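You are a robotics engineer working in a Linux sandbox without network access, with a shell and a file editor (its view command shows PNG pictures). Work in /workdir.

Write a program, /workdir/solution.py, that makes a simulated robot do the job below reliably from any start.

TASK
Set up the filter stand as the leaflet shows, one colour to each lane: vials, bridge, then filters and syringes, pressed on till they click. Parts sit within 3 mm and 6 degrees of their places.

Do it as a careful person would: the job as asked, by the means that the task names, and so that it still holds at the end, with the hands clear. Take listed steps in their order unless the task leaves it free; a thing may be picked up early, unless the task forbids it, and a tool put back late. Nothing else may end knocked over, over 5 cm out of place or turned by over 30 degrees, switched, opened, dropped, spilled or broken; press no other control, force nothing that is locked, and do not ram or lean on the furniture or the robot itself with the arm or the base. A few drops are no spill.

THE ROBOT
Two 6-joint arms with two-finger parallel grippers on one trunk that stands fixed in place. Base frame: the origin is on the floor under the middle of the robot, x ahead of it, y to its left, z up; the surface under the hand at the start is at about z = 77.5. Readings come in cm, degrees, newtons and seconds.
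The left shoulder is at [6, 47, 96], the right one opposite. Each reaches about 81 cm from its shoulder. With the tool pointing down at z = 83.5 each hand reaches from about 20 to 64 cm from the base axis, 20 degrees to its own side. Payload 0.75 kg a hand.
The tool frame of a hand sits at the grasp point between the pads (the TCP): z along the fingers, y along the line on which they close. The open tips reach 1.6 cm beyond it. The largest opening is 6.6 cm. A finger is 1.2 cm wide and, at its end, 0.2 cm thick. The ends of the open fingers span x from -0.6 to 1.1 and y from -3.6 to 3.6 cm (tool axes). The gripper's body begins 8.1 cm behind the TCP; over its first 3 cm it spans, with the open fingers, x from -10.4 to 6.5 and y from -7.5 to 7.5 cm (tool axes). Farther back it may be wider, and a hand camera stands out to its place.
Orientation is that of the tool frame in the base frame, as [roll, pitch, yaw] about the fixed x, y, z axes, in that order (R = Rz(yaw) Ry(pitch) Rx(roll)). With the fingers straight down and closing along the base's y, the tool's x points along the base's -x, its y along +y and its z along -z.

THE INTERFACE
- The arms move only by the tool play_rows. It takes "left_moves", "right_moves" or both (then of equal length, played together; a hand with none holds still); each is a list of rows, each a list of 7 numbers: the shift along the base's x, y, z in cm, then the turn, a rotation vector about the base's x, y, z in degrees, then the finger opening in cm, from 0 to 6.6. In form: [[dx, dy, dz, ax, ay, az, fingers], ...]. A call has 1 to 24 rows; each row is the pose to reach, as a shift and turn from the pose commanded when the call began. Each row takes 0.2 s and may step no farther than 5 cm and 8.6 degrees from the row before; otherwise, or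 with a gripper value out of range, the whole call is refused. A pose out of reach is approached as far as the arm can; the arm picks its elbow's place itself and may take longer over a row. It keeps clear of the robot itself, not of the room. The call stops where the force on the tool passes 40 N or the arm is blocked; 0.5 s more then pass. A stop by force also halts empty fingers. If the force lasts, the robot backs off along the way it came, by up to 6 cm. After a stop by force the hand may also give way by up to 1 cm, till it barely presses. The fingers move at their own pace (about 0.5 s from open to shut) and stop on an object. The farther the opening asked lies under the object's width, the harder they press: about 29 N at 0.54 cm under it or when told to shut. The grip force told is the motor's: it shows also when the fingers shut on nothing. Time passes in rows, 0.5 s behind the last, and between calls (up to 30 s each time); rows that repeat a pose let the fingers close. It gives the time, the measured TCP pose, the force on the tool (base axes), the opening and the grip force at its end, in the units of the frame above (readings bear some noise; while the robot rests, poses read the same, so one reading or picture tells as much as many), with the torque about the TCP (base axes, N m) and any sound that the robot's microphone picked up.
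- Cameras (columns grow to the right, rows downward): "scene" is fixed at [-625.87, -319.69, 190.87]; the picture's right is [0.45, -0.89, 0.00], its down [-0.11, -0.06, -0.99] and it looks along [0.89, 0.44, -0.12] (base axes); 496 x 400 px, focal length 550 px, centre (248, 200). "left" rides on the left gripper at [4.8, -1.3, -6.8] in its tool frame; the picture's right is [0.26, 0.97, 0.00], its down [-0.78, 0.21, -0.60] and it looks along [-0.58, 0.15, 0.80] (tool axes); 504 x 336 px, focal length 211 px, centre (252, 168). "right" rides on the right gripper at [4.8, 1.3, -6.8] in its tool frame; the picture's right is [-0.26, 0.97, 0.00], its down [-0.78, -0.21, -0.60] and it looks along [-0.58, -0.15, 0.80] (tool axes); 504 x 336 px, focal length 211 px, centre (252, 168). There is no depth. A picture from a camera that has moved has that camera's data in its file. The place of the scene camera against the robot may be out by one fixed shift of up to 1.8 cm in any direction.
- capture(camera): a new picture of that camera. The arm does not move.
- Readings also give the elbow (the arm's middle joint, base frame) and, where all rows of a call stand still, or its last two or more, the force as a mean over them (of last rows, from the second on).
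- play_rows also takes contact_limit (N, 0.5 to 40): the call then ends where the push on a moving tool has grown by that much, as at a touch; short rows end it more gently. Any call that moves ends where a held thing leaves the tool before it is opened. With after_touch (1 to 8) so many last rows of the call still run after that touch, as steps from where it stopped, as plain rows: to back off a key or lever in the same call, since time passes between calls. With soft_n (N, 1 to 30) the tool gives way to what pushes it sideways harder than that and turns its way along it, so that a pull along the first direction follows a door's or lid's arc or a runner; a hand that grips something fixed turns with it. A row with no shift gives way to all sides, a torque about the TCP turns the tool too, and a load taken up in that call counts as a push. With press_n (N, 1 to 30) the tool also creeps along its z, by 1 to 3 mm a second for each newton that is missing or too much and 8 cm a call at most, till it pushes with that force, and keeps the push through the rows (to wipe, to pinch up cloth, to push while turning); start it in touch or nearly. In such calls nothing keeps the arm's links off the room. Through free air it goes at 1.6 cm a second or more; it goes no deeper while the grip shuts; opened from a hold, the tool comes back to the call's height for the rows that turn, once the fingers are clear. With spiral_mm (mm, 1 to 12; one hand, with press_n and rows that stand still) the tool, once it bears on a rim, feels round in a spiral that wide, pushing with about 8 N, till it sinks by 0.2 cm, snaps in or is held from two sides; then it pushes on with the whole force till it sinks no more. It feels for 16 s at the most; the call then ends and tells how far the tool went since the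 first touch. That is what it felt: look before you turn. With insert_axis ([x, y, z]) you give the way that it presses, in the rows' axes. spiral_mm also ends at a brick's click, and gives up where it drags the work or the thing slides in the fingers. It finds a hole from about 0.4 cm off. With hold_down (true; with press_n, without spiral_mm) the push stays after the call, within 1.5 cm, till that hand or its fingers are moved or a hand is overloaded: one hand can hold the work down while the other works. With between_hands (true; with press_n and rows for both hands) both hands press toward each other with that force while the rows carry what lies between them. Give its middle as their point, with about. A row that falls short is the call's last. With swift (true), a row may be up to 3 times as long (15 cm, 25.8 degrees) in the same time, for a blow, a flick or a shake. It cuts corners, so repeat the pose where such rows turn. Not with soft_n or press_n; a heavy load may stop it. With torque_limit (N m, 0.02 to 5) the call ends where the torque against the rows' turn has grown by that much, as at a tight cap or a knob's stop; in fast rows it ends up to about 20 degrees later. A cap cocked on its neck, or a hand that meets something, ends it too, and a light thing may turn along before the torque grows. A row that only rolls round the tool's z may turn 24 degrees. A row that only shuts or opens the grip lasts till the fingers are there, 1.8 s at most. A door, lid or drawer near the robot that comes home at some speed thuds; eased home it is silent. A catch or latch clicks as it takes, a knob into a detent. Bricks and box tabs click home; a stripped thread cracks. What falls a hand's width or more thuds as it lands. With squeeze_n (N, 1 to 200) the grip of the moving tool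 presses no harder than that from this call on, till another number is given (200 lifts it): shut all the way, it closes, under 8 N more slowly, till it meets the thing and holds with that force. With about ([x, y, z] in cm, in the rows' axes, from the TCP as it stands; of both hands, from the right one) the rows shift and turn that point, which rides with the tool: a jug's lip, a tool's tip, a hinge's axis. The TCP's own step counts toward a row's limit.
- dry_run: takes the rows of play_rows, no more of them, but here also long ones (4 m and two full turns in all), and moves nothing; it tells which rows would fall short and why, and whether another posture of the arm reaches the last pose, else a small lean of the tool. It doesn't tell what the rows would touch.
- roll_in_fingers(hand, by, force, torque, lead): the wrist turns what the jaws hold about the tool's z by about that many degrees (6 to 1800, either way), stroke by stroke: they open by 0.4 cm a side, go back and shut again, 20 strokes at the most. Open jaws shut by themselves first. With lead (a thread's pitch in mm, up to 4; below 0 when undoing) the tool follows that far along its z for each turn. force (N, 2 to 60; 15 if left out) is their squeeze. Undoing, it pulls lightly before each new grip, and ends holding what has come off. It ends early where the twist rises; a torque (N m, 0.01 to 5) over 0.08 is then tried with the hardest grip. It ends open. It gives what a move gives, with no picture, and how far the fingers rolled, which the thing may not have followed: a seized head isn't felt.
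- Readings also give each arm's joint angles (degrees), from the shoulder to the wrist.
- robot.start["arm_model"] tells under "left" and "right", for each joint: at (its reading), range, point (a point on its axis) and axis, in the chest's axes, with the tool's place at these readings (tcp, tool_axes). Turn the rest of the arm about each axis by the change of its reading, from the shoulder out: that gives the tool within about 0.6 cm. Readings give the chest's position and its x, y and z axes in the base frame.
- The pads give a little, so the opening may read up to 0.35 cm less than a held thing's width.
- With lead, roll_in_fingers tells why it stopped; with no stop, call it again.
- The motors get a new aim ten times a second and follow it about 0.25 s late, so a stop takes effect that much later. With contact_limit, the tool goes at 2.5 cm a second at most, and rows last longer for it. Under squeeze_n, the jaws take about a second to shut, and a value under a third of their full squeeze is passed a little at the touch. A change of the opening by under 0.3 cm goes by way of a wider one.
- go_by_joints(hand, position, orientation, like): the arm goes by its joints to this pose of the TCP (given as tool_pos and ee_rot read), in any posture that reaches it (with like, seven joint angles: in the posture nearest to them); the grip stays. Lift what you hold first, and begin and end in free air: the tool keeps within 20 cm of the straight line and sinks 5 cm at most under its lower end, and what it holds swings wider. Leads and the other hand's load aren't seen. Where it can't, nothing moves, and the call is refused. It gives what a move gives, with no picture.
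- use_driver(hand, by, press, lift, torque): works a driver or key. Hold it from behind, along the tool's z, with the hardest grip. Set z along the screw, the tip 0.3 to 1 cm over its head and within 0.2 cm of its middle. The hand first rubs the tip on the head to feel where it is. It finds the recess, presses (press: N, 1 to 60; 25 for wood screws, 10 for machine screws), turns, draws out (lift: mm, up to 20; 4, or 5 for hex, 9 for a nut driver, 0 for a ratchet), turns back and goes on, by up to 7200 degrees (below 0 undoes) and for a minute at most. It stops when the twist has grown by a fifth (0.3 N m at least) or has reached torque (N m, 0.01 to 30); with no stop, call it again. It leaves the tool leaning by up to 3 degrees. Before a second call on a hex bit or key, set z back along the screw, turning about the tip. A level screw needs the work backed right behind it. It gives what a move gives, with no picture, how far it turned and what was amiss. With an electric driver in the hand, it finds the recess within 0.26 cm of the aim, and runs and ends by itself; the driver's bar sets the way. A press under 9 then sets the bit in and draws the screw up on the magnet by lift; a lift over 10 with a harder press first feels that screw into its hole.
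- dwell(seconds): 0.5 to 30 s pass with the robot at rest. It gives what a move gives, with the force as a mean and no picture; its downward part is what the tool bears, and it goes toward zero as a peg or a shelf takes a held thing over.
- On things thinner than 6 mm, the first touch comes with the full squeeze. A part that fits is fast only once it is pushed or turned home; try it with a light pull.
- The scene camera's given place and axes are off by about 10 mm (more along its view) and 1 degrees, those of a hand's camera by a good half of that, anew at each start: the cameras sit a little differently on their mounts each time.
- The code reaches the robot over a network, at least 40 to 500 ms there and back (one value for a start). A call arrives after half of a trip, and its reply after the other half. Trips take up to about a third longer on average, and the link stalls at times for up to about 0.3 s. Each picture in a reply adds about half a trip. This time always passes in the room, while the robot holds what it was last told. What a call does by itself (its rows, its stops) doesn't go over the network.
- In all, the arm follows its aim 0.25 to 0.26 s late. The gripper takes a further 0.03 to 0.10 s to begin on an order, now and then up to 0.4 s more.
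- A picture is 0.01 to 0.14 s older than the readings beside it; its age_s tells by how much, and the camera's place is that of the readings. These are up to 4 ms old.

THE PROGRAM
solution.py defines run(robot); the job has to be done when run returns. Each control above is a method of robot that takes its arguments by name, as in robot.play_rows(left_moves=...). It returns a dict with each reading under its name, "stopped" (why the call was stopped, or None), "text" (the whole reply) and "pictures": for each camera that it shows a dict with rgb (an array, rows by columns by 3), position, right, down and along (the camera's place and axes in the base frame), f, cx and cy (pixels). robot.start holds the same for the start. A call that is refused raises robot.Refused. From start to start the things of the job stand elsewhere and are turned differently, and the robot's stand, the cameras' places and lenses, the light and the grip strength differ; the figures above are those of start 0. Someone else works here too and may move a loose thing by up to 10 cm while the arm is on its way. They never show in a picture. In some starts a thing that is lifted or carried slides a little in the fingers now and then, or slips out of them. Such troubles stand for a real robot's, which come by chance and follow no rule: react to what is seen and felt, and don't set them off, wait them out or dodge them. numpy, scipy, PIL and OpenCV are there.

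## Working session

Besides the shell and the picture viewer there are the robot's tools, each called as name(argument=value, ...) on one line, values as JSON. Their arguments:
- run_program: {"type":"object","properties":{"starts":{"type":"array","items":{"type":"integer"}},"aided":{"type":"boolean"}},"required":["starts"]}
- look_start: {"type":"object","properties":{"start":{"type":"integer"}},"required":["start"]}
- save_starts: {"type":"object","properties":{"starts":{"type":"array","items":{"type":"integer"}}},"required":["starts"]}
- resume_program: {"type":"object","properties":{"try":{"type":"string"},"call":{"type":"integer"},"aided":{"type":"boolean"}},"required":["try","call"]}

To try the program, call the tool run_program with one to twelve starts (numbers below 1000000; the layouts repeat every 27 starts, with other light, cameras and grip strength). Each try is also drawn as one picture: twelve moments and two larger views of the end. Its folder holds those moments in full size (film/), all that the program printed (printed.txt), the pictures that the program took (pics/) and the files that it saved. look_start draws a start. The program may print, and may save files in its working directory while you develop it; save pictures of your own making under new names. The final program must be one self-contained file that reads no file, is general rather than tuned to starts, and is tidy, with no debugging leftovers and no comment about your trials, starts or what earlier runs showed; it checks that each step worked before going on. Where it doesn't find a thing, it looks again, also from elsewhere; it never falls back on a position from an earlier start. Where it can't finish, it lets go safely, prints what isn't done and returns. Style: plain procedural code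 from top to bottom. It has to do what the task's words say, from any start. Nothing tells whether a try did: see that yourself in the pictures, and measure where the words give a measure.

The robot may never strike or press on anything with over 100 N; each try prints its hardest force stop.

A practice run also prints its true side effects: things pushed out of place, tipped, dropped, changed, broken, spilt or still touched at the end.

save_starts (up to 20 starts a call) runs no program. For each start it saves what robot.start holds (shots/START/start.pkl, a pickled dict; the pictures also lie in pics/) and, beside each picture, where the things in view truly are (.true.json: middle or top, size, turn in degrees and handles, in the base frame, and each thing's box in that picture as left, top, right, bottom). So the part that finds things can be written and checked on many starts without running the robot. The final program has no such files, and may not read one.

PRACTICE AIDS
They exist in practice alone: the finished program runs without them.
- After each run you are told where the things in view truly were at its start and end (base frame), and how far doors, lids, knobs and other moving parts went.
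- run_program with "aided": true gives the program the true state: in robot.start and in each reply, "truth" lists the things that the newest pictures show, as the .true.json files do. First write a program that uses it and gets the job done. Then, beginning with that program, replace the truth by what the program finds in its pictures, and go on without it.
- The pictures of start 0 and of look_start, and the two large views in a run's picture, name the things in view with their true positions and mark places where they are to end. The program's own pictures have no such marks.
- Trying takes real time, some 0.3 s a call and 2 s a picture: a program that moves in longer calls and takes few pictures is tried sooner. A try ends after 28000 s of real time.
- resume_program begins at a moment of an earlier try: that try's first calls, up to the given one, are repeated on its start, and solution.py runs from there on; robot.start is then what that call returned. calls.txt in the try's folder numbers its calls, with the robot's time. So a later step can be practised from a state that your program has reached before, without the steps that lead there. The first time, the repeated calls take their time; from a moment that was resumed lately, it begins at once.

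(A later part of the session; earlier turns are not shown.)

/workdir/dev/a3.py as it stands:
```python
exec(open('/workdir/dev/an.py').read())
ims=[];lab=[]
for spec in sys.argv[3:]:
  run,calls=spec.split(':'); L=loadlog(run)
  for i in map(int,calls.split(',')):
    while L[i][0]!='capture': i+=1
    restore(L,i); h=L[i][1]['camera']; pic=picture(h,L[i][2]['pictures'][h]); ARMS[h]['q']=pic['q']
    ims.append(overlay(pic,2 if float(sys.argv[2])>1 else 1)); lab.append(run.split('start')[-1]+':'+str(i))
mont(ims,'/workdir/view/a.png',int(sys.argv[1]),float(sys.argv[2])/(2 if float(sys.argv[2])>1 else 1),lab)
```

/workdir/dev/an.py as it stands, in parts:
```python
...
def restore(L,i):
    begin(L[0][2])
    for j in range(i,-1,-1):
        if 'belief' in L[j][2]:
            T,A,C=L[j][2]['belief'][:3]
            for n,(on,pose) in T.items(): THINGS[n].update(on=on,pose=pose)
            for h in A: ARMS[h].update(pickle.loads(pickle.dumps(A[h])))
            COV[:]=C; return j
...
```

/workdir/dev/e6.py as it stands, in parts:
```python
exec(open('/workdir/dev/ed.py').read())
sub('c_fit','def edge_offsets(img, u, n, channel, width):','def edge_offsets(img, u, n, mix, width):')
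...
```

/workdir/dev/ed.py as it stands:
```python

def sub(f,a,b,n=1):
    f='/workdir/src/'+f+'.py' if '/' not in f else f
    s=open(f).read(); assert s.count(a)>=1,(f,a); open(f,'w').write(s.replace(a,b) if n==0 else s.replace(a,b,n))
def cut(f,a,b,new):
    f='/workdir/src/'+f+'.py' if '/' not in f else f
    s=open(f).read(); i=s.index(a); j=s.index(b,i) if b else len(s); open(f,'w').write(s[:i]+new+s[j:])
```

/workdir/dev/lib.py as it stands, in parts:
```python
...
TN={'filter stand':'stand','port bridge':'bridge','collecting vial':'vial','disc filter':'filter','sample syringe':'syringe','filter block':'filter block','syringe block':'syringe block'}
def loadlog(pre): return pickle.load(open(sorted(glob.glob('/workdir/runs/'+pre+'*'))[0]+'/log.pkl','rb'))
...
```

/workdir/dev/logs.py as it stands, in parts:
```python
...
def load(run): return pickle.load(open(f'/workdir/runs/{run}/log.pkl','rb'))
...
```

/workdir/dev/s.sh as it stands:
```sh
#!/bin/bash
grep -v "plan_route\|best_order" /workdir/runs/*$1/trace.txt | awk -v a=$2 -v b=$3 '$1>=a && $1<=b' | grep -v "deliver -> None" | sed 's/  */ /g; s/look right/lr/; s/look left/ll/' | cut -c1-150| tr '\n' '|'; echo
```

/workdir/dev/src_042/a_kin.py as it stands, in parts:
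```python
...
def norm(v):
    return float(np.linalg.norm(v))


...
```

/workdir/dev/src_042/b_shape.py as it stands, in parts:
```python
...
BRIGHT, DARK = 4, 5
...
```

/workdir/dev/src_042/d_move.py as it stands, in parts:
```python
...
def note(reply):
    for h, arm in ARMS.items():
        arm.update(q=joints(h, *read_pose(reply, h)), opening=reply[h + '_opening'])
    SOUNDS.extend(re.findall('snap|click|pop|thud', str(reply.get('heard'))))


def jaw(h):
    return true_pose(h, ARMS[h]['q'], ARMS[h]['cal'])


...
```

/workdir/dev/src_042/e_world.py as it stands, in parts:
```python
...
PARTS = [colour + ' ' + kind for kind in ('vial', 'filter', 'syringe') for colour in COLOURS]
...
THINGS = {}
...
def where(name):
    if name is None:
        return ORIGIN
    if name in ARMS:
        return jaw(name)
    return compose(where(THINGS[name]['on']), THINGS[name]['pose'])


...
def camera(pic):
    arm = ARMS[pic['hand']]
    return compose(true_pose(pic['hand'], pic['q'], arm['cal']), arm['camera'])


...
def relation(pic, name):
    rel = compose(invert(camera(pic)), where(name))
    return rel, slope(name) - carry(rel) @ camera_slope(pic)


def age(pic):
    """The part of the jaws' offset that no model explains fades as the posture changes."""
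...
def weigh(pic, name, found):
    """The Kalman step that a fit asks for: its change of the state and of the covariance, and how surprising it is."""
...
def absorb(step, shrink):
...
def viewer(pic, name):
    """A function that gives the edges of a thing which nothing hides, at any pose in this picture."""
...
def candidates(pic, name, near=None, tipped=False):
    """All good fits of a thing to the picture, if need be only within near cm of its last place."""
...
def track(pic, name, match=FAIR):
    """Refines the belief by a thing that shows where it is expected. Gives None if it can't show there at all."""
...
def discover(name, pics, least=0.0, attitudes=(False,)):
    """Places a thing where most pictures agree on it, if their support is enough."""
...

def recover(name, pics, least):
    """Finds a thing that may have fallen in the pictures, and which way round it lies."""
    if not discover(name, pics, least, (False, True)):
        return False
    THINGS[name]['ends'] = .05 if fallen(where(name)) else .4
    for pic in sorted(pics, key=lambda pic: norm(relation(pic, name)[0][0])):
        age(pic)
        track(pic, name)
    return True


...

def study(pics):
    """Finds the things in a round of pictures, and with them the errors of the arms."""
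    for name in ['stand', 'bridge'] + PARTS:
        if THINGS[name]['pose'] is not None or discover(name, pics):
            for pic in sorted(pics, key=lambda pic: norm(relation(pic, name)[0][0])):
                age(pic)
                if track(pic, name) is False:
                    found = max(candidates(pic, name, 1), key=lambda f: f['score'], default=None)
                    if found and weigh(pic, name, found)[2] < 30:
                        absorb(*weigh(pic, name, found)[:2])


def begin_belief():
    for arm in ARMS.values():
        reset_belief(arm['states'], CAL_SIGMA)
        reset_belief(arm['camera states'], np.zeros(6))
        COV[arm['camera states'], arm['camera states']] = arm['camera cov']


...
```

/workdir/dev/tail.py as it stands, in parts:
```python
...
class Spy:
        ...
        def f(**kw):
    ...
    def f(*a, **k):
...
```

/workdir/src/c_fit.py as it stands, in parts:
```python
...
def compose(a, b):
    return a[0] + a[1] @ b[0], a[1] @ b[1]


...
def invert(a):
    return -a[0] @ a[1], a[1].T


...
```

View /workdir/view/a.png

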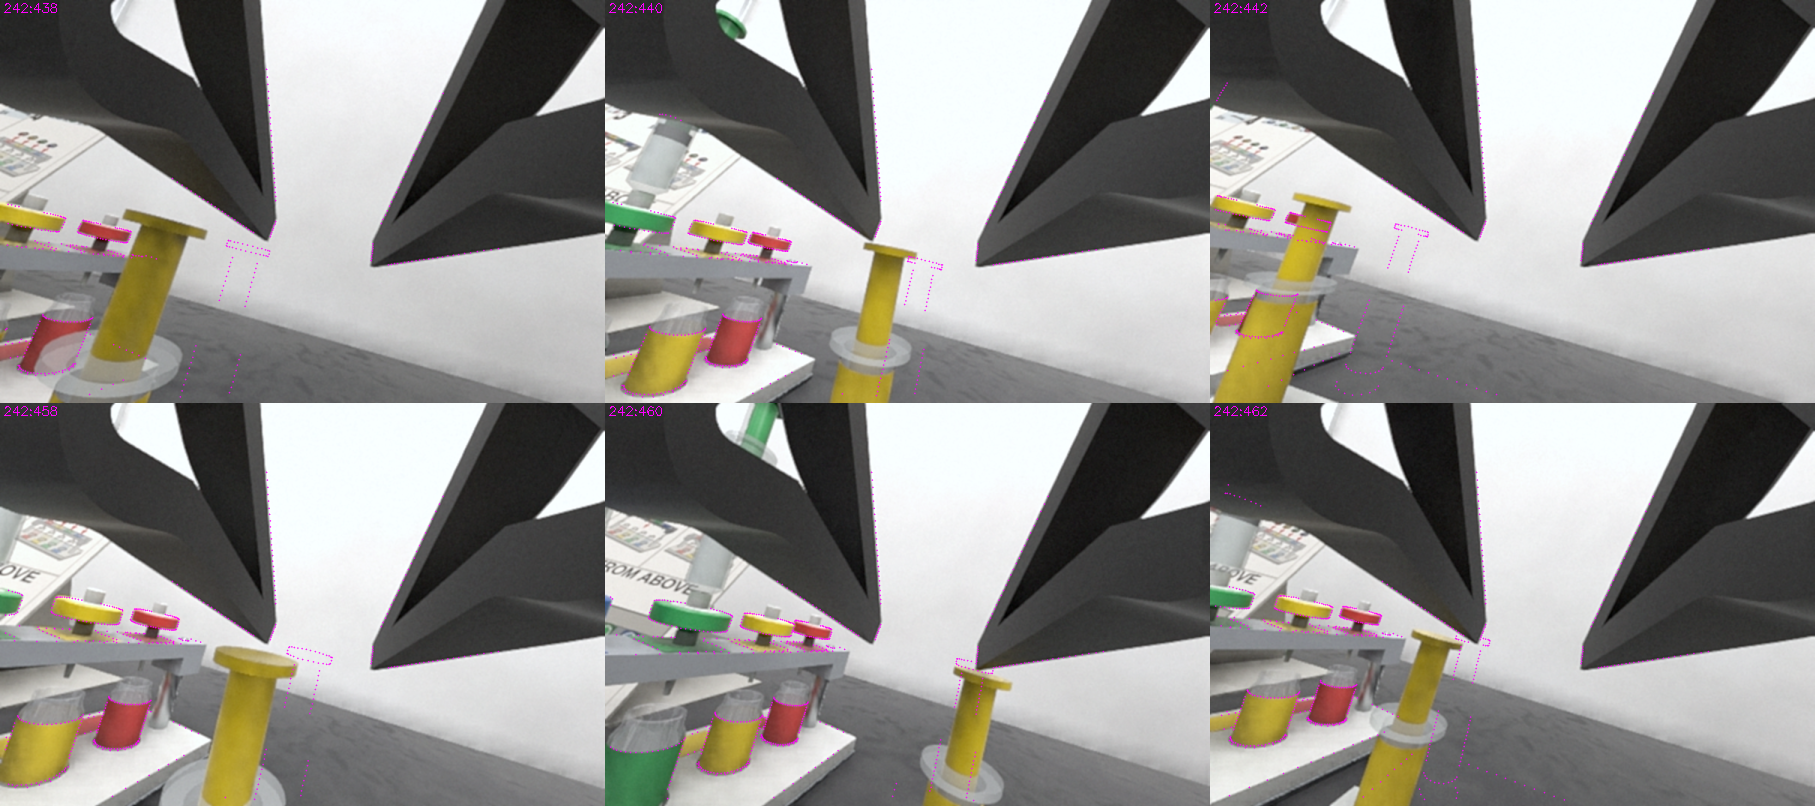

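```bash
cd /workdir && cat > /tmp/e.py <<'E'
exec(open('/workdir/dev/ed.py').read())
cut('e_world','def study(pics):','def begin_belief','''def study(pics):
    """Finds the things in a round of pictures, and with them the errors of the arms. Only their colours tell them apart."""
    for name in ['stand', 'bridge'] + PARTS:
        for pic in nearest_first(pics, name) if discover(name, pics) else []:
            age(pic)
            tinted = (viewer(pic, name)(relation(pic, name)[0])[3] < BRIGHT).sum()
            if tinted >= 40 and track(pic, name) is False:
                found = max(candidates(pic, name, 1), key=lambda f: f['score'], default=None)
                if found and weigh(pic, name, found)[2] < 30:
                    absorb(*weigh(pic, name, found)[:2])


''')
sub('e_world','''    for pic in sorted(pics, key=lambda pic: norm(relation(pic, name)[0][0])):
        age(pic)
        track(pic, name)
    return True
''','''    for pic in nearest_first(pics, name):
        age(pic)
        track(pic, name)
    return True
''')
sub('e_world','def recover(name','''def nearest_first(pics, name):
    return sorted(pics, key=lambda pic: norm(camera(pic)[0] - where(name)[0]))


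def recover(name''')
E
python3 /tmp/e.py; (python3 dev/r8.py $(ls runs | grep -E "^04[12]") > /tmp/r1.txt &) ; dev/s.sh 042_start162 136 200; python3 dev/a3.py 4 .9 042_start162:162,164,166,173,175,177,186,188
```

```text
136 take -> True|136 fit_part left bridge|138 DROP bridge [58.25 18.38 94.33]|140 travel FAILED left [58.48 18.82 92.2 ]|142 ll stand -> s b! gv bv gs sb|143 fit_part -> False|143 put_away left bridge|143 lay_down left bridge -> None|145 put_away -> None|145 search bridge|147 ll bridge -> |149 ll bridge -> s rv yv gs|151 ll bridge -> s rv yv gv rf yf gf bf rs ys fb sb|153 ll bridge -> s rv yv gv bv rf yf gf bf rs ys gs bs fb sb|155 ll bridge -> s rv yv gv bv rs ys gs bs sb|157 ll bridge -> s rv yv gv gs sb|159 ll bridge -> gf|160 search -> True|160 deliver bridge|160 plan left bridge at [55.44 31.49 79.44] tilt 1 az -99|160 take left bridge|161 ll bridge -> s b rv yv bv gs sb|163 ll bridge -> s b rv yv sb|171 take -> False|171 deliver bridge|171 plan left bridge at [55.45 31.49 79.41] tilt 1 az 81|171 take left bridge|173 ll bridge -> b!|175 ll bridge -> s b|177 ll bridge -> b|184 take -> False|184 deliver bridge|184 plan left bridge at [55.43 30.88 79.38] tilt 10 az 74|184 take left bridge|185 ll bridge -> b|187 ll bridge -> b|193 take -> False|193 deliver bridge|193 plan left bridge at [55.44 30.9 79.39] tilt 11 az 74|193 take left bridge|194 ll bridge -> b|196 ll bridge -> b!|197 take -> False|
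```

View /workdir/view/a.png

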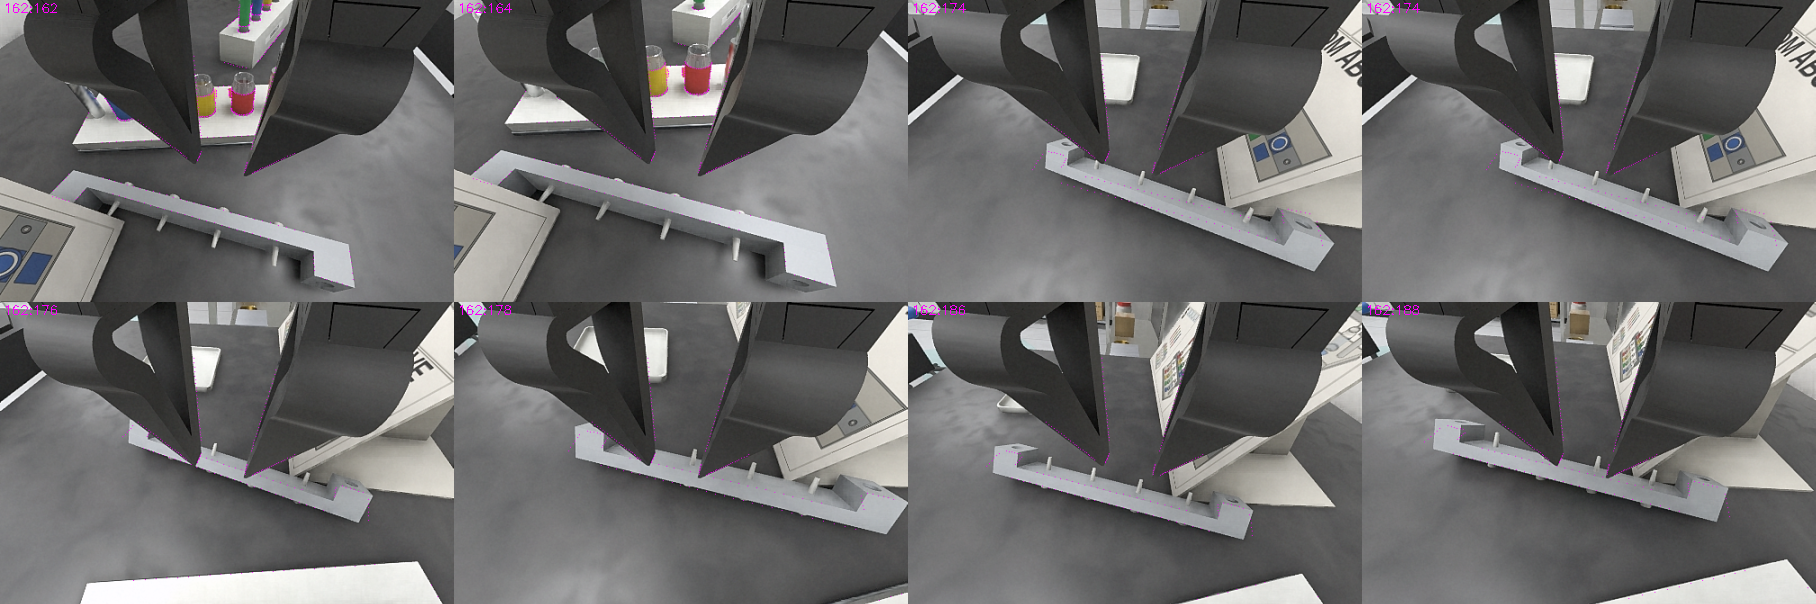

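```bash
cd /workdir && cat > dev/b4.py <<'E'
exec(open('/workdir/dev/an.py').read())
L=loadlog(sys.argv[1]); name=sys.argv[2]
for sp in sys.argv[3:]:
  a,b=map(int,sp.split('-'))
  for i in range(a,b+1):
    n,kw,r=L[i]; restore(L,i)
    if n=='capture':
        print(i,'capture',where(name)[0],[ (x['centre'],x['foot_top_z'],x['tilt'],x.get('turn')) for x in r.get('truth',[]) if TN.get(x['name'])==THINGS[name]['kind']][:1]); continue
    h='left' if 'left_moves' in kw or kw.get('hand')=='left' else 'right'; note(r)
    print(i,h[0],len(kw.get(h+'_moves',[])),'jaw',jaw(h)[0],'in thing',compose(invert(where(name)),jaw(h))[0],'F',np.round(r[h+'_wrist_force']),'op',r[h+'_opening'],r['stopped'] or '')
E
python3 dev/b4.py 042_start162 bridge 162-172 178-184 188-193; python3 -c "
import pickle
L=pickle.load(open('runs/042_start162/log.pkl','rb'))
print([x for x in L[162][2]['truth'] if 'bridge' in x['name']])"
```

```text
162 capture [55.44 31.48 79.42] [([55.6, 29.4, 79.2], [77.4, 81.0], 96, None)]
163 l 4 jaw [52.34 28.11 85.96] in thing [-2.56  6.91  3.08] F [0. 1. 4.] op 2.79 
164 capture [55.45 31.49 79.41] [([55.6, 29.4, 79.2], [77.4, 81.0], 96, None)]
165 l 10 jaw [52.38 28.   80.34] in thing [-2.51  1.35  3.79] F [ 2. -3.  5.] op 2.79 
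166 l 3 jaw [52.38 28.09 80.36] in thing [-2.52  1.36  3.7 ] F [-8.  3. -0.] op 2.79 
167 l 3 jaw [52.44 28.13 80.38] in thing [-2.47  1.37  3.65] F [-5.  1. -0.] op 2.79 
168 l 3 jaw [52.46 28.11 79.94] in thing [-2.44  0.93  3.71] F [-12.   4.   4.] op 2.79 
169 l 4 jaw [52.5  28.09 79.93] in thing [-2.4   0.92  3.73] F [ 7. -3.  1.] op 0.0 
170 l 4 jaw [52.53 28.07 79.92] in thing [-2.37  0.92  3.74] F [ 6. -4.  0.] op 2.79 
171 l 7 jaw [52.42 27.88 85.81] in thing [-2.44  6.79  3.31] F [-0.  1. -7.] op 2.79 
172 l 24 jaw [52.56 28.23 87.84] in thing [-2.37  8.77  2.73] F [ 6. -3. -4.] op 2.79 
178 capture [55.43 30.88 79.38] [([55.9, 30.3, 79.2], [76.8, 81.6], 144, None)]
179 l 10 jaw [51.95 28.41 80.19] in thing [-2.6   1.18  3.26] F [ 1. -0.  4.] op 2.79 
180 l 3 jaw [52.17 28.26 80.37] in thing [-2.34  1.36  3.33] F [-5.  2. -1.] op 2.79 
181 l 3 jaw [51.98 28.36 79.77] in thing [-2.58  0.76  3.34] F [-8.  4.  3.] op 2.79 
182 l 4 jaw [51.97 28.35 79.78] in thing [-2.59  0.77  3.35] F [ 6. -3. -1.] op 0.0 
183 l 4 jaw [51.98 28.38 79.78] in thing [-2.58  0.77  3.32] F [ 1. -1. -1.] op 2.79 
184 l 7 jaw [51.93 28.39 85.71] in thing [-2.38  6.68  2.86] F [-0. -0. -7.] op 2.79 
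188 capture [55.44 30.9  79.39] [([55.9, 30.3, 79.2], [76.8, 81.6], 144, None)]
189 l 10 jaw [56.83 26.88 80.42] in thing [2.49 1.25 3.37] F [ 2. -1.  4.] op 2.79 
190 l 3 jaw [56.74 26.92 80.13] in thing [2.38 0.97 3.38] F [-6.  2.  3.] op 2.79 
191 l 4 jaw [56.81 26.99 80.  ] in thing [2.43 0.83 3.31] F [ 6. -3.  0.] op 0.0 
192 l 4 jaw [56.8  26.98 80.  ] in thing [2.42 0.83 3.32] F [ 2. -1. -1.] op 2.79 
193 l 7 jaw [56.46 26.23 85.84] in thing [2.53 6.72 3.59] F [ 1. -0. -5.] op 2.79 
[{'name': 'port bridge', 'centre': [55.6, 29.4, 79.2], 'size': [25.2, 3.2, 3.6], 'yaw': -9.0, 'tilt': 96, 'foot_top_z': [77.4, 81.0]}]
```

```bash
cd /workdir && cat /tmp/r1.txt; cat > dev/b5.py <<'E'
import pickle,glob,sys
for d in sorted(sum((glob.glob('/workdir/runs/%s*'%t) for t in sys.argv[1:]),[])):
    try: L=pickle.load(open(d+'/log.pkl','rb'))
    except Exception: continue
    out=[];last=None
    for i,(n,kw,r) in enumerate(L):
        if r.get('stopped'): out.append('%d STOP %s'%(i,r['stopped'][:30]))
        for x in r.get('truth',[]):
            if x['name']=='port bridge':
                t=round(x['tilt']/8)*8
                if t!=last: out.append('%d: t%d z%.1f'%(i,x['tilt'],x['centre'][2])); last=t
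    if len(out)>1: print(d.split('/')[-1],'|'.join(out)[:300])
E
python3 dev/b5.py 037 038 039 040 041 042; dev/s.sh 042_start170 155 240;  dev/s.sh 042_start217 140 215
```

```text
217 worst 0.7 ['mon 3.4'] bare 1890 cpu 8
220 worst 1.0 ['mon 3.2'] bare 1697 cpu 7
222 worst 0.7 ['mon 4.2'] bare 2275 cpu 7
223 worst 1.4 ['yellow filter 1.2', 'blue filter 1.2', 'red syringe 1.4', 'yellow syringe 1.3', 'blue syringe 1.3', 'filter block 1.2', 'syringe block 1.4', 'mon 2.9'] bare 1980 cpu 6
224 worst 1.1 ['mon 3.9'] bare 1992 cpu 6
226 worst 0.8 ['mon 4.2'] bare 1688 cpu 8
227 worst 0.3 ['mon 3.5'] bare 2046 cpu 6
229 worst 0.5 ['mon 3.7'] bare 1754 cpu 7
230 worst 0.6 ['mon 3.4'] bare 1979 cpu 7
235 worst 0.8 ['monitor not in truth'] bare 1948 cpu 7
239 worst 0.3 ['mon 3.5'] bare 1868 cpu 6
162 worst 0.7 ['mon 3.8'] bare 1719 cpu 8
037_start135 0: t0 z79.3|150: t14 z95.9|153: t1 z89.4
037_start137 0: t0 z79.3|147 STOP stopped in row 24 (left hand):|147: t90 z79.1
037_start138 0: t0 z79.3|146: t5 z92.4|148: t1 z91.8
037_start144 0: t0 z79.3|154: t15 z94.4|155: t1 z91.7
037_start152 0: t0 z79.3|158: t17 z94.7|159: t1 z92.2
037_start157 0: t0 z79.3|157: t16 z91.9|158: t1 z91.2
038_start162 0: t0 z79.3|115: t16 z92.7|116: t0 z79.3
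038_start165 0: t0 z79.3|117: t9 z89.6|118: t3 z79.9
038_start166 0: t0 z79.3|171: t74 z14.9|172: t144 z1.7
038_start170 0: t0 z79.3|115: t16 z94.0|116: t3 z98.4|117: t169 z80.8
038_start173 0: t0 z79.3|125: t15 z99.1|126: t90 z79.1
038_start175 0: t0 z79.3|130: t90 z79.1
039_start189 0: t0 z79.3|177: t14 z95.8|180: t0 z89.6
039_start190 0: t0 z79.3|223: t37 z87.8|224: t4 z91.0
039_start192 0: t0 z79.3|176: t5 z91.5|178: t1 z91.1
039_start197 0: t0 z79.3|225: t15 z94.5|226: t1 z91.6
041_start217 0: t0 z79.3|175: t34 z87.8|176: t1 z91.1|625 STOP stopped in row 9 (right hand):
041_start223 0: t0 z79.3|162 STOP stopped in row 6 (left hand): 
041_start224 0: t0 z79.3|181: t17 z92.5|182: t1 z91.6
041_start226 0: t0 z79.3|146: t10 z95.2|147: t1 z91.5
041_start235 0: t0 z79.3|164: t11 z90.9|166: t0 z89.6
042_start162 0: t0 z79.3|137: t5 z96.2|139: t96 z79.2|165: t144 z79.2
042_start170 0: t0 z79.3|196: t19 z100.5|197: t90 z79.1|243: t82 z92.3|244: t4 z99.2|248: t5 z79.9|251: t0 z79.3
042_start173 0: t0 z79.3|140: t17 z82.8
042_start217 0: t0 z79.3|218: t41 z94.8|219: t2 z91.2
042_start242 0: t0 z79.3|149: t5 z96.9|150: t0 z79.3|179: t11 z90.5|181: t0 z89.4
155 set_down -> True|157 fit_part -> True|157 lr blue vial -> s bv rs ys gs bs sb|158 deliver bridge|158 plan right bridge at [ 28.41 -12.55 77.49] tilt 20 az -72|158 take right bridge|159 lr bridge -> s b bv rf yf gf bf fb|161 lr bridge -> b rf yf gf bf fb|167 take -> True|167 fit_part right bridge -> False|167 put_away right bridge|167 lay_down right bridge -> None|169 put_away -> None|169 search bridge|172 ll bridge -> |174 ll bridge -> rv|176 ll bridge -> s bv|178 ll bridge -> s rv yv gv bv|180 ll bridge -> s rv yv gv bv|182 ll bridge -> rv|184 ll bridge -> |185 search -> True|185 deliver bridge|185 plan right bridge at [35.63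 -8.84 77.49] tilt 28 az -76|185 take right bridge|187 lr bridge -> s b yv gv bv rf yf gf bf fb|189 lr bridge -> s b gv rf yf gf bf fb|195 take -> True|195 fit_part right bridge|196 DROP bridge [37.28 -7.45 98.82]|198 travel FAILED right [ 52.78 -14.39 92.18]|201 lr stand -> s b! rv yv|202 fit_part -> False|202 put_away right bridge|202 lay_down right bridge -> None|204 put_away -> None|204 search bridge|206 ll bridge -> |208 ll bridge -> rv|210 ll bridge -> s bv|212 ll bridge -> s rv yv gv bv|214 ll bridge -> s rv yv gv bv|216 ll bridge -> rv|218 ll bridge -> |220 lr bridge -> yf bf rs ys bs fb sb|222 lr bridge -> s rv yv gv bv rf yf gf bf ys gs bs fb sb|224 lr bridge -> s gv bv gs|226 lr bridge -> s rv yv gv bv|228 lr bridge -> s rv yv gv bv rf gf ys gs bs fb sb|230 lr bridge -> s rv yv gv bv rf gf ys gs bs fb sb|232 lr bridge -> gv bv rf yf bf fb|233 search -> True|233 deliver bridge|233 plan right bridge at [32.93 -9. 79.12] tilt 25 az -141|233 take right bridge|235 lr bridge -> b|237 lr bridge -> b|
145 take -> True|145 fit_part right bridge|146 DROP bridge [40.57 -3.86 81. ]|148 travel FAILED right [ 30. -15.79 83.79]|148 fit_part -> False|148 put_away right bridge|148 lay_down right bridge -> None|150 put_away -> None|150 search bridge|153 ll bridge -> |155 ll bridge -> rv yv|157 ll bridge -> |159 ll bridge -> s rv yv gv bv|161 ll bridge -> s rv yv gv bv gf|163 ll bridge -> s rv yv gv|165 ll bridge -> |166 search -> True|166 deliver bridge|166 plan left bridge at [40.37 -3.57 77.5 ] tilt 20 az -82|166 take left bridge|167 ll bridge -> s b yv gv bv rf yf gf bf rs ys bs fb sb|169 ll bridge -> s b yv gv rf yf gf bf rs ys bs fb sb|176 take -> True|176 fit_part left bridge -> False|176 put_away left bridge|176 lay_down left bridge -> None|178 put_away -> None|178 search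 bridge|179 ll bridge -> |181 ll bridge -> rv yv|183 ll bridge -> s rv|185 ll bridge -> s rv yv gv bv|187 ll bridge -> s rv yv gv bv gf|189 ll bridge -> s rv yv gv|191 ll bridge -> |192 search -> True|192 deliver bridge|192 plan right bridge at [40.39 -3.27 77.5 ] tilt 5 az -82|192 take right bridge|194 lr bridge -> s b gv rf yf gf bf rs ys fb sb|196 lr bridge -> s b gv rf yf gf bf rs ys fb sb|201 take -> True|201 fit_part right bridge|203 lr bridge -> b|204 set_down right bridge 0.0 -> True|207 fit_part -> True|207 lr bridge -> b rf|208 deliver bridge|208 plan right bridge at [ 30.13 -23.95 77.52] tilt 38 az 90|208 take right bridge|210 lr bridge -> b rf gf bf fb sb|212 lr bridge -> b rf gf bf fb|
```

```bash
cd /workdir && python3 dev/b4.py 042_start170 bridge 160-169; python3 dev/b4.py 042_start217 bridge 168-178; python3 dev/b4.py 041_start223 bridge 156-164; python3 - <<'E'
import pickle
L=pickle.load(open('/workdir/runs/042_start170/log.pkl','rb'))
for i in (166,167): print(L[i][1]); print(L[i][2]['text'][:900])
E
```

```text
160 capture [ 28.41 -12.56  77.49] [([28.9, -12.5, 79.3], [77.5, 81.1], 0, None)]
161 r 4 jaw [ 28.11 -11.39  85.93] in thing [ 1.21 -0.07  8.44] F [2. 2. 5.] op 5.19 
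162 capture [ 28.41 -12.55  77.5 ] [([28.9, -12.5, 79.3], [77.5, 81.1], 0, None)]
163 r 10 jaw [ 28.38 -12.81  80.31] in thing [-0.23  0.11  2.81] F [1. 4. 5.] op 5.19 
164 r 3 jaw [ 28.54 -12.58  80.53] in thing [-0.07 -0.11  3.03] F [-4. -5. -1.] op 5.19 
165 r 4 jaw [ 28.51 -12.63  80.12] in thing [-0.1  -0.07  2.62] F [2. 3. 4.] op 5.19 
166 r 4 jaw [ 28.5  -12.66  80.09] in thing [-0.13 -0.05  2.59] F [-1. -3.  1.] op 3.17 
167 r 6 jaw [ 28.52 -12.65  83.87] in thing [-0.12 -0.07  6.38] F [-1. -2. -8.] op 0.0 
168 r 4 jaw [ 28.54 -12.56  83.92] in thing [-0.05 -0.11  6.42] F [ 2.  4. -2.] op 4.0 
169 r 2 jaw [ 28.49 -12.61  83.9 ] in thing [-0.08 -0.05  6.41] F [0. 1. 3.] op 4.0 
168 capture [40.37 -3.56 77.5 ] [([40.1, -3.9, 79.3], [77.5, 81.1], 0, None)]
169 l 4 jaw [40.3  -2.44 85.74] in thing [ 1.11 -0.08  8.23] F [ 3. -4.  4.] op 5.18 
170 capture [40.36 -3.53 77.5 ] [([40.1, -3.9, 79.3], [77.5, 81.1], 0, None)]
171 l 10 jaw [40.4  -3.74 80.25] in thing [-0.22 -0.    2.75] F [-10.  15.   4.] op 5.18 
172 l 2 jaw [40.47 -3.8  80.22] in thing [-0.29 -0.06  2.72] F [ 3. -3.  3.] op 5.18 
173 l 2 jaw [40.46 -3.79 80.19] in thing [-0.27 -0.05  2.69] F [-1.  2.  4.] op 5.18 
174 l 2 jaw [40.44 -3.74 79.92] in thing [-0.21 -0.05  2.42] F [ 4. -6.  3.] op 5.18 
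175 l 4 jaw [40.37 -3.68 79.9 ] in thing [-0.15  0.01  2.39] F [-3.  3.  1.] op 3.18 
176 l 6 jaw [40.49 -3.64 83.73] in thing [-0.13 -0.11  6.23] F [-2.  2. -7.] op 0.0 
177 l 4 jaw [40.5  -3.68 83.83] in thing [-0.17 -0.11  6.33] F [ 13. -13.  -1.] op 4.0 
178 l 2 jaw [40.52 -3.69 83.82] in thing [-0.19 -0.13  6.32] F [ 2. -1.  2.] op 4.0 
156 l 4 jaw [41.18  5.42 86.14] in thing [ 3.16 -0.03  8.66] F [ 1. -3.  5.] op 5.18 
157 capture [41.23  8.58 77.49] [([40.1, 8.4, 79.3], [77.5, 81.1], 0, None)]
158 l 10 jaw [41.14  5.77 80.26] in thing [ 2.81 -0.07  2.77] F [-4.  4.  4.] op 5.18 
159 l 3 jaw [41.14  5.81 80.12] in thing [ 2.77 -0.07  2.63] F [-3.  3.  3.] op 5.18 
160 l 2 jaw [41.03  5.93 79.65] in thing [ 2.65 -0.18  2.16] F [-6.  8.  2.] op 5.18 
161 l 4 jaw [41.05  5.93 79.63] in thing [ 2.65 -0.17  2.14] F [  8. -11.   0.] op 3.14 
162 l 6 jaw [41.07  5.86 83.7 ] in thing [ 2.72 -0.14  6.21] F [-4.  5. -0.] op 0.0 stopped in row 6 (left hand): the held thing left the tool; the commanded pose is now the measured one
163 l 4 jaw [41.08  5.85 83.71] in thing [ 2.73 -0.13  6.22] F [-4.  5. -1.] op 4.0 
164 l 2 jaw [41.19  5.72 83.86] in thing [ 2.86 -0.02  6.38] F [ 12. -16.  -4.] op 4.0 
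{'right_moves': [[0.10125481643373391, 0.20126944696912474, 0.5999585203412465, 0.736013038184059, -0.3702741086459854, 5.788444050879112e-15, 0.0], [0.10125481643373391, 0.20126944696912474, 0.5999585203412465, 0.736013038184059, -0.3702741086459854, 5.788444050879112e-15, 0.0], [0.10125481643373391, 0.20126944696912474, 0.5999585203412465, 0.736013038184059, -0.3702741086459854, 5.788444050879112e-15, 0.0], [0.10125481643373391, 0.20126944696912474, 0.5999585203412465, 0.736013038184059, -0.3702741086459854, 5.788444050879112e-15, 0.0]]}
time_s: 262.6
left_tool_pos: [20.55, 30.98, 107.99]
left_ee_rot: [-177.1, 2.2, 140.1]
left_wrist_force: [0.3, -0.9, -0.7]
left_mean force: [1.1, -1.38, 0.17]
left_wrist_torque: [0.01, -0.02, 0.04]
left_opening: 3.59
left_finger_force: 0.1
left_joint angles: [45.1, -28.6, 0.0, 113.4, 2.7, 92.7, 5.3]
left_elbow: [-0.39, 53.5, 125.19]
right_tool_pos: [28.37, -11.83, 80.0]
right_ee_rot: [179.4, 16.9, 107.1]
right_wrist_force: [-0.6, -2.6, 0.6]
right_mean force: [-0.62, -1.72, 0.37]
right_wrist_torque: [0.26, -0.13, 0.05]
right_opening: 3.17
right_finger_force: 33.3
right_joint angles: [63.3, 34.2, 0.0, 93.5, -13.3, 64.9, 143.0]
right_elbow: [15.79, -27.49, 117.49]
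right joints allow a turn about the tool's z of: [30.0, -310.0]
chest position: [0.01, -0.01, 96.01]
chest axes: [[1.0, 0.0, 0.0], [0.0, 1.0, 0.0], [0.0, 0.0, 1.0]]
{'right_moves': [[0.22327885057502783, 0.6016990729626777, 1.9914457207238172, 1.830124572462281, -0.6222501145658074, 0.1831038151074377, 0.0], [0.20724111549413493, 0.5711240945344169, 2.7976641123914447, 1.8357940294212107, -0.6176181743512987, 0.21082725736947522, 0.0], [0.1911882502444584, 0.540234350802983, 3.6038181154176385, 1.841280189241739, -0.6131797105777481, 0.23928010736434874, 0.0], [0.17513067165056384, 0.5090240233764902, 4.409893411331822, 1.8465622439945846, -0.6089657848819415, 0.26845456949880225, 0.0], [0.15907909265418851, 0.47748779041124223, 5.215875812429033, 1.8516193923399484, -0.605007745697373, 0.2983420717176621, 0.0], [0.15907909265418851, 0.47748779041124223, 5.215875812429033, 1.8516193923399484, -0.605007745697373, 0.2983420717176621, 0.0]]}
time_s: 264.4
left_tool_pos: [20.55, 30.99, 107.99]
left_ee_rot: [-177.1, 2.3, 140.1]
left_wrist_force: [1.7, -1.6, 0.2]
left_wrist_torque: [0.01, 0.02, 0.01]
left_opening: 3.59
left_finger_force: 0.1
left_joint angles: [45.1, -28.6, 0.0, 113.4, 2.7, 92.7, 5.3]
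left_elbow: [-0.39, 53.5, 125.19]
right_tool_pos: [28.39, -11.82, 83.79]
right_ee_rot: [179.5, 17.0, 107.0]
right_wrist_force: [-1.4, -2.3, -7.7]
right_wrist_torque: [0.26, -0.16, 0.09]
right_opening: 0.0
right_finger_force: 25.9
right_joint angles: [63.3, 30.2, 0.0, 92.1, -12.8, 70.2, 141.8]
right_elbow: [15.09, -28.91, 118.9]
right joints allow a turn about the tool's z of: [30.0, -310.0]
chest position: [0.01, -0.01, 96.01]
chest axes: [[1.0, 0.0, 0.0], [0.0, 1.0, 0.0], [0.0, 0.0, 1.0]]
```

```bash
cd /workdir && dev/s.sh 042_start173 136 200; grep "put bridge" runs/042_start173/trace.txt; python3 dev/a3.py 4 .9 042_start173:143,151,153,155,163,167,169,193; tail -8 /tmp/r1.txt
```

```text
138 take -> True|138 fit_part right bridge|139 DROP bridge [ 47.83 -10.63 91.33]|141 travel FAILED right [ 51.55 -13.49 92.41]|143 lr stand -> s b rv yv gv! bv|144 fit_part -> False|144 put_away right bridge|144 lay_down right bridge -> None|146 put_away -> None|146 search bridge|148 ll bridge -> |150 ll bridge -> rv|152 ll bridge -> s|154 ll bridge -> s rv yv gv! bv!|156 ll bridge -> s rv yv gv! rf gf fb|158 ll bridge -> s|160 ll bridge -> |162 lr bridge -> rf gf rs fb|164 lr bridge -> s rv yv rf yf gf bf fb|166 lr bridge -> s rf gf fb|168 lr bridge -> s rv yv gv! bv rf gf gs|170 lr bridge -> s rv yv gv! bv rf yf gf bf rs ys fb sb|172 lr bridge -> s rv yv gv! bv rf gf bf rs ys bs fb sb|174 lr bridge -> rf yf gf fb|176 ll bridge -> |178 ll bridge -> |180 ll bridge -> s yv gv! bv|182 ll bridge -> s rv yv gv! bv! rf gf bf fb|184 ll bridge -> |187 lr bridge -> yf bf rs! fb|189 lr bridge -> rf yf gf bf fb sb|191 lr bridge -> s yv gv! bv rf yf gf bf rs ys gs bs fb sb|193 lr bridge -> s rv yv gv! bv rf gf bf rs ys gs bs fb sb|195 lr bridge -> s rf gf bf fb|196 search -> True|196 deliver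 bridge -> None|196 deliver bridge -> None|196 deliver bridge -> None|196 deliver bridge -> None|
162 worst 0.7 ['mon 3.8'] bare 1719 cpu 8
166 worst 0.9 ['mon 3.2'] bare 1614 cpu 7
170 worst 1.0 ['mon 4.3'] bare 1968 cpu 7
173 worst 0.4 ['mon 3.5'] bare 1929 cpu 6
175 worst 0.4 ['mon 3.5'] bare 1744 cpu 7
217 worst 0.7 ['mon 3.4'] bare 1910 cpu 8
240 worst 0.4 ['mon 3.1'] bare 2290 cpu 7
242 worst 0.6 ['mon 3.8'] bare 1885 cpu 9
```

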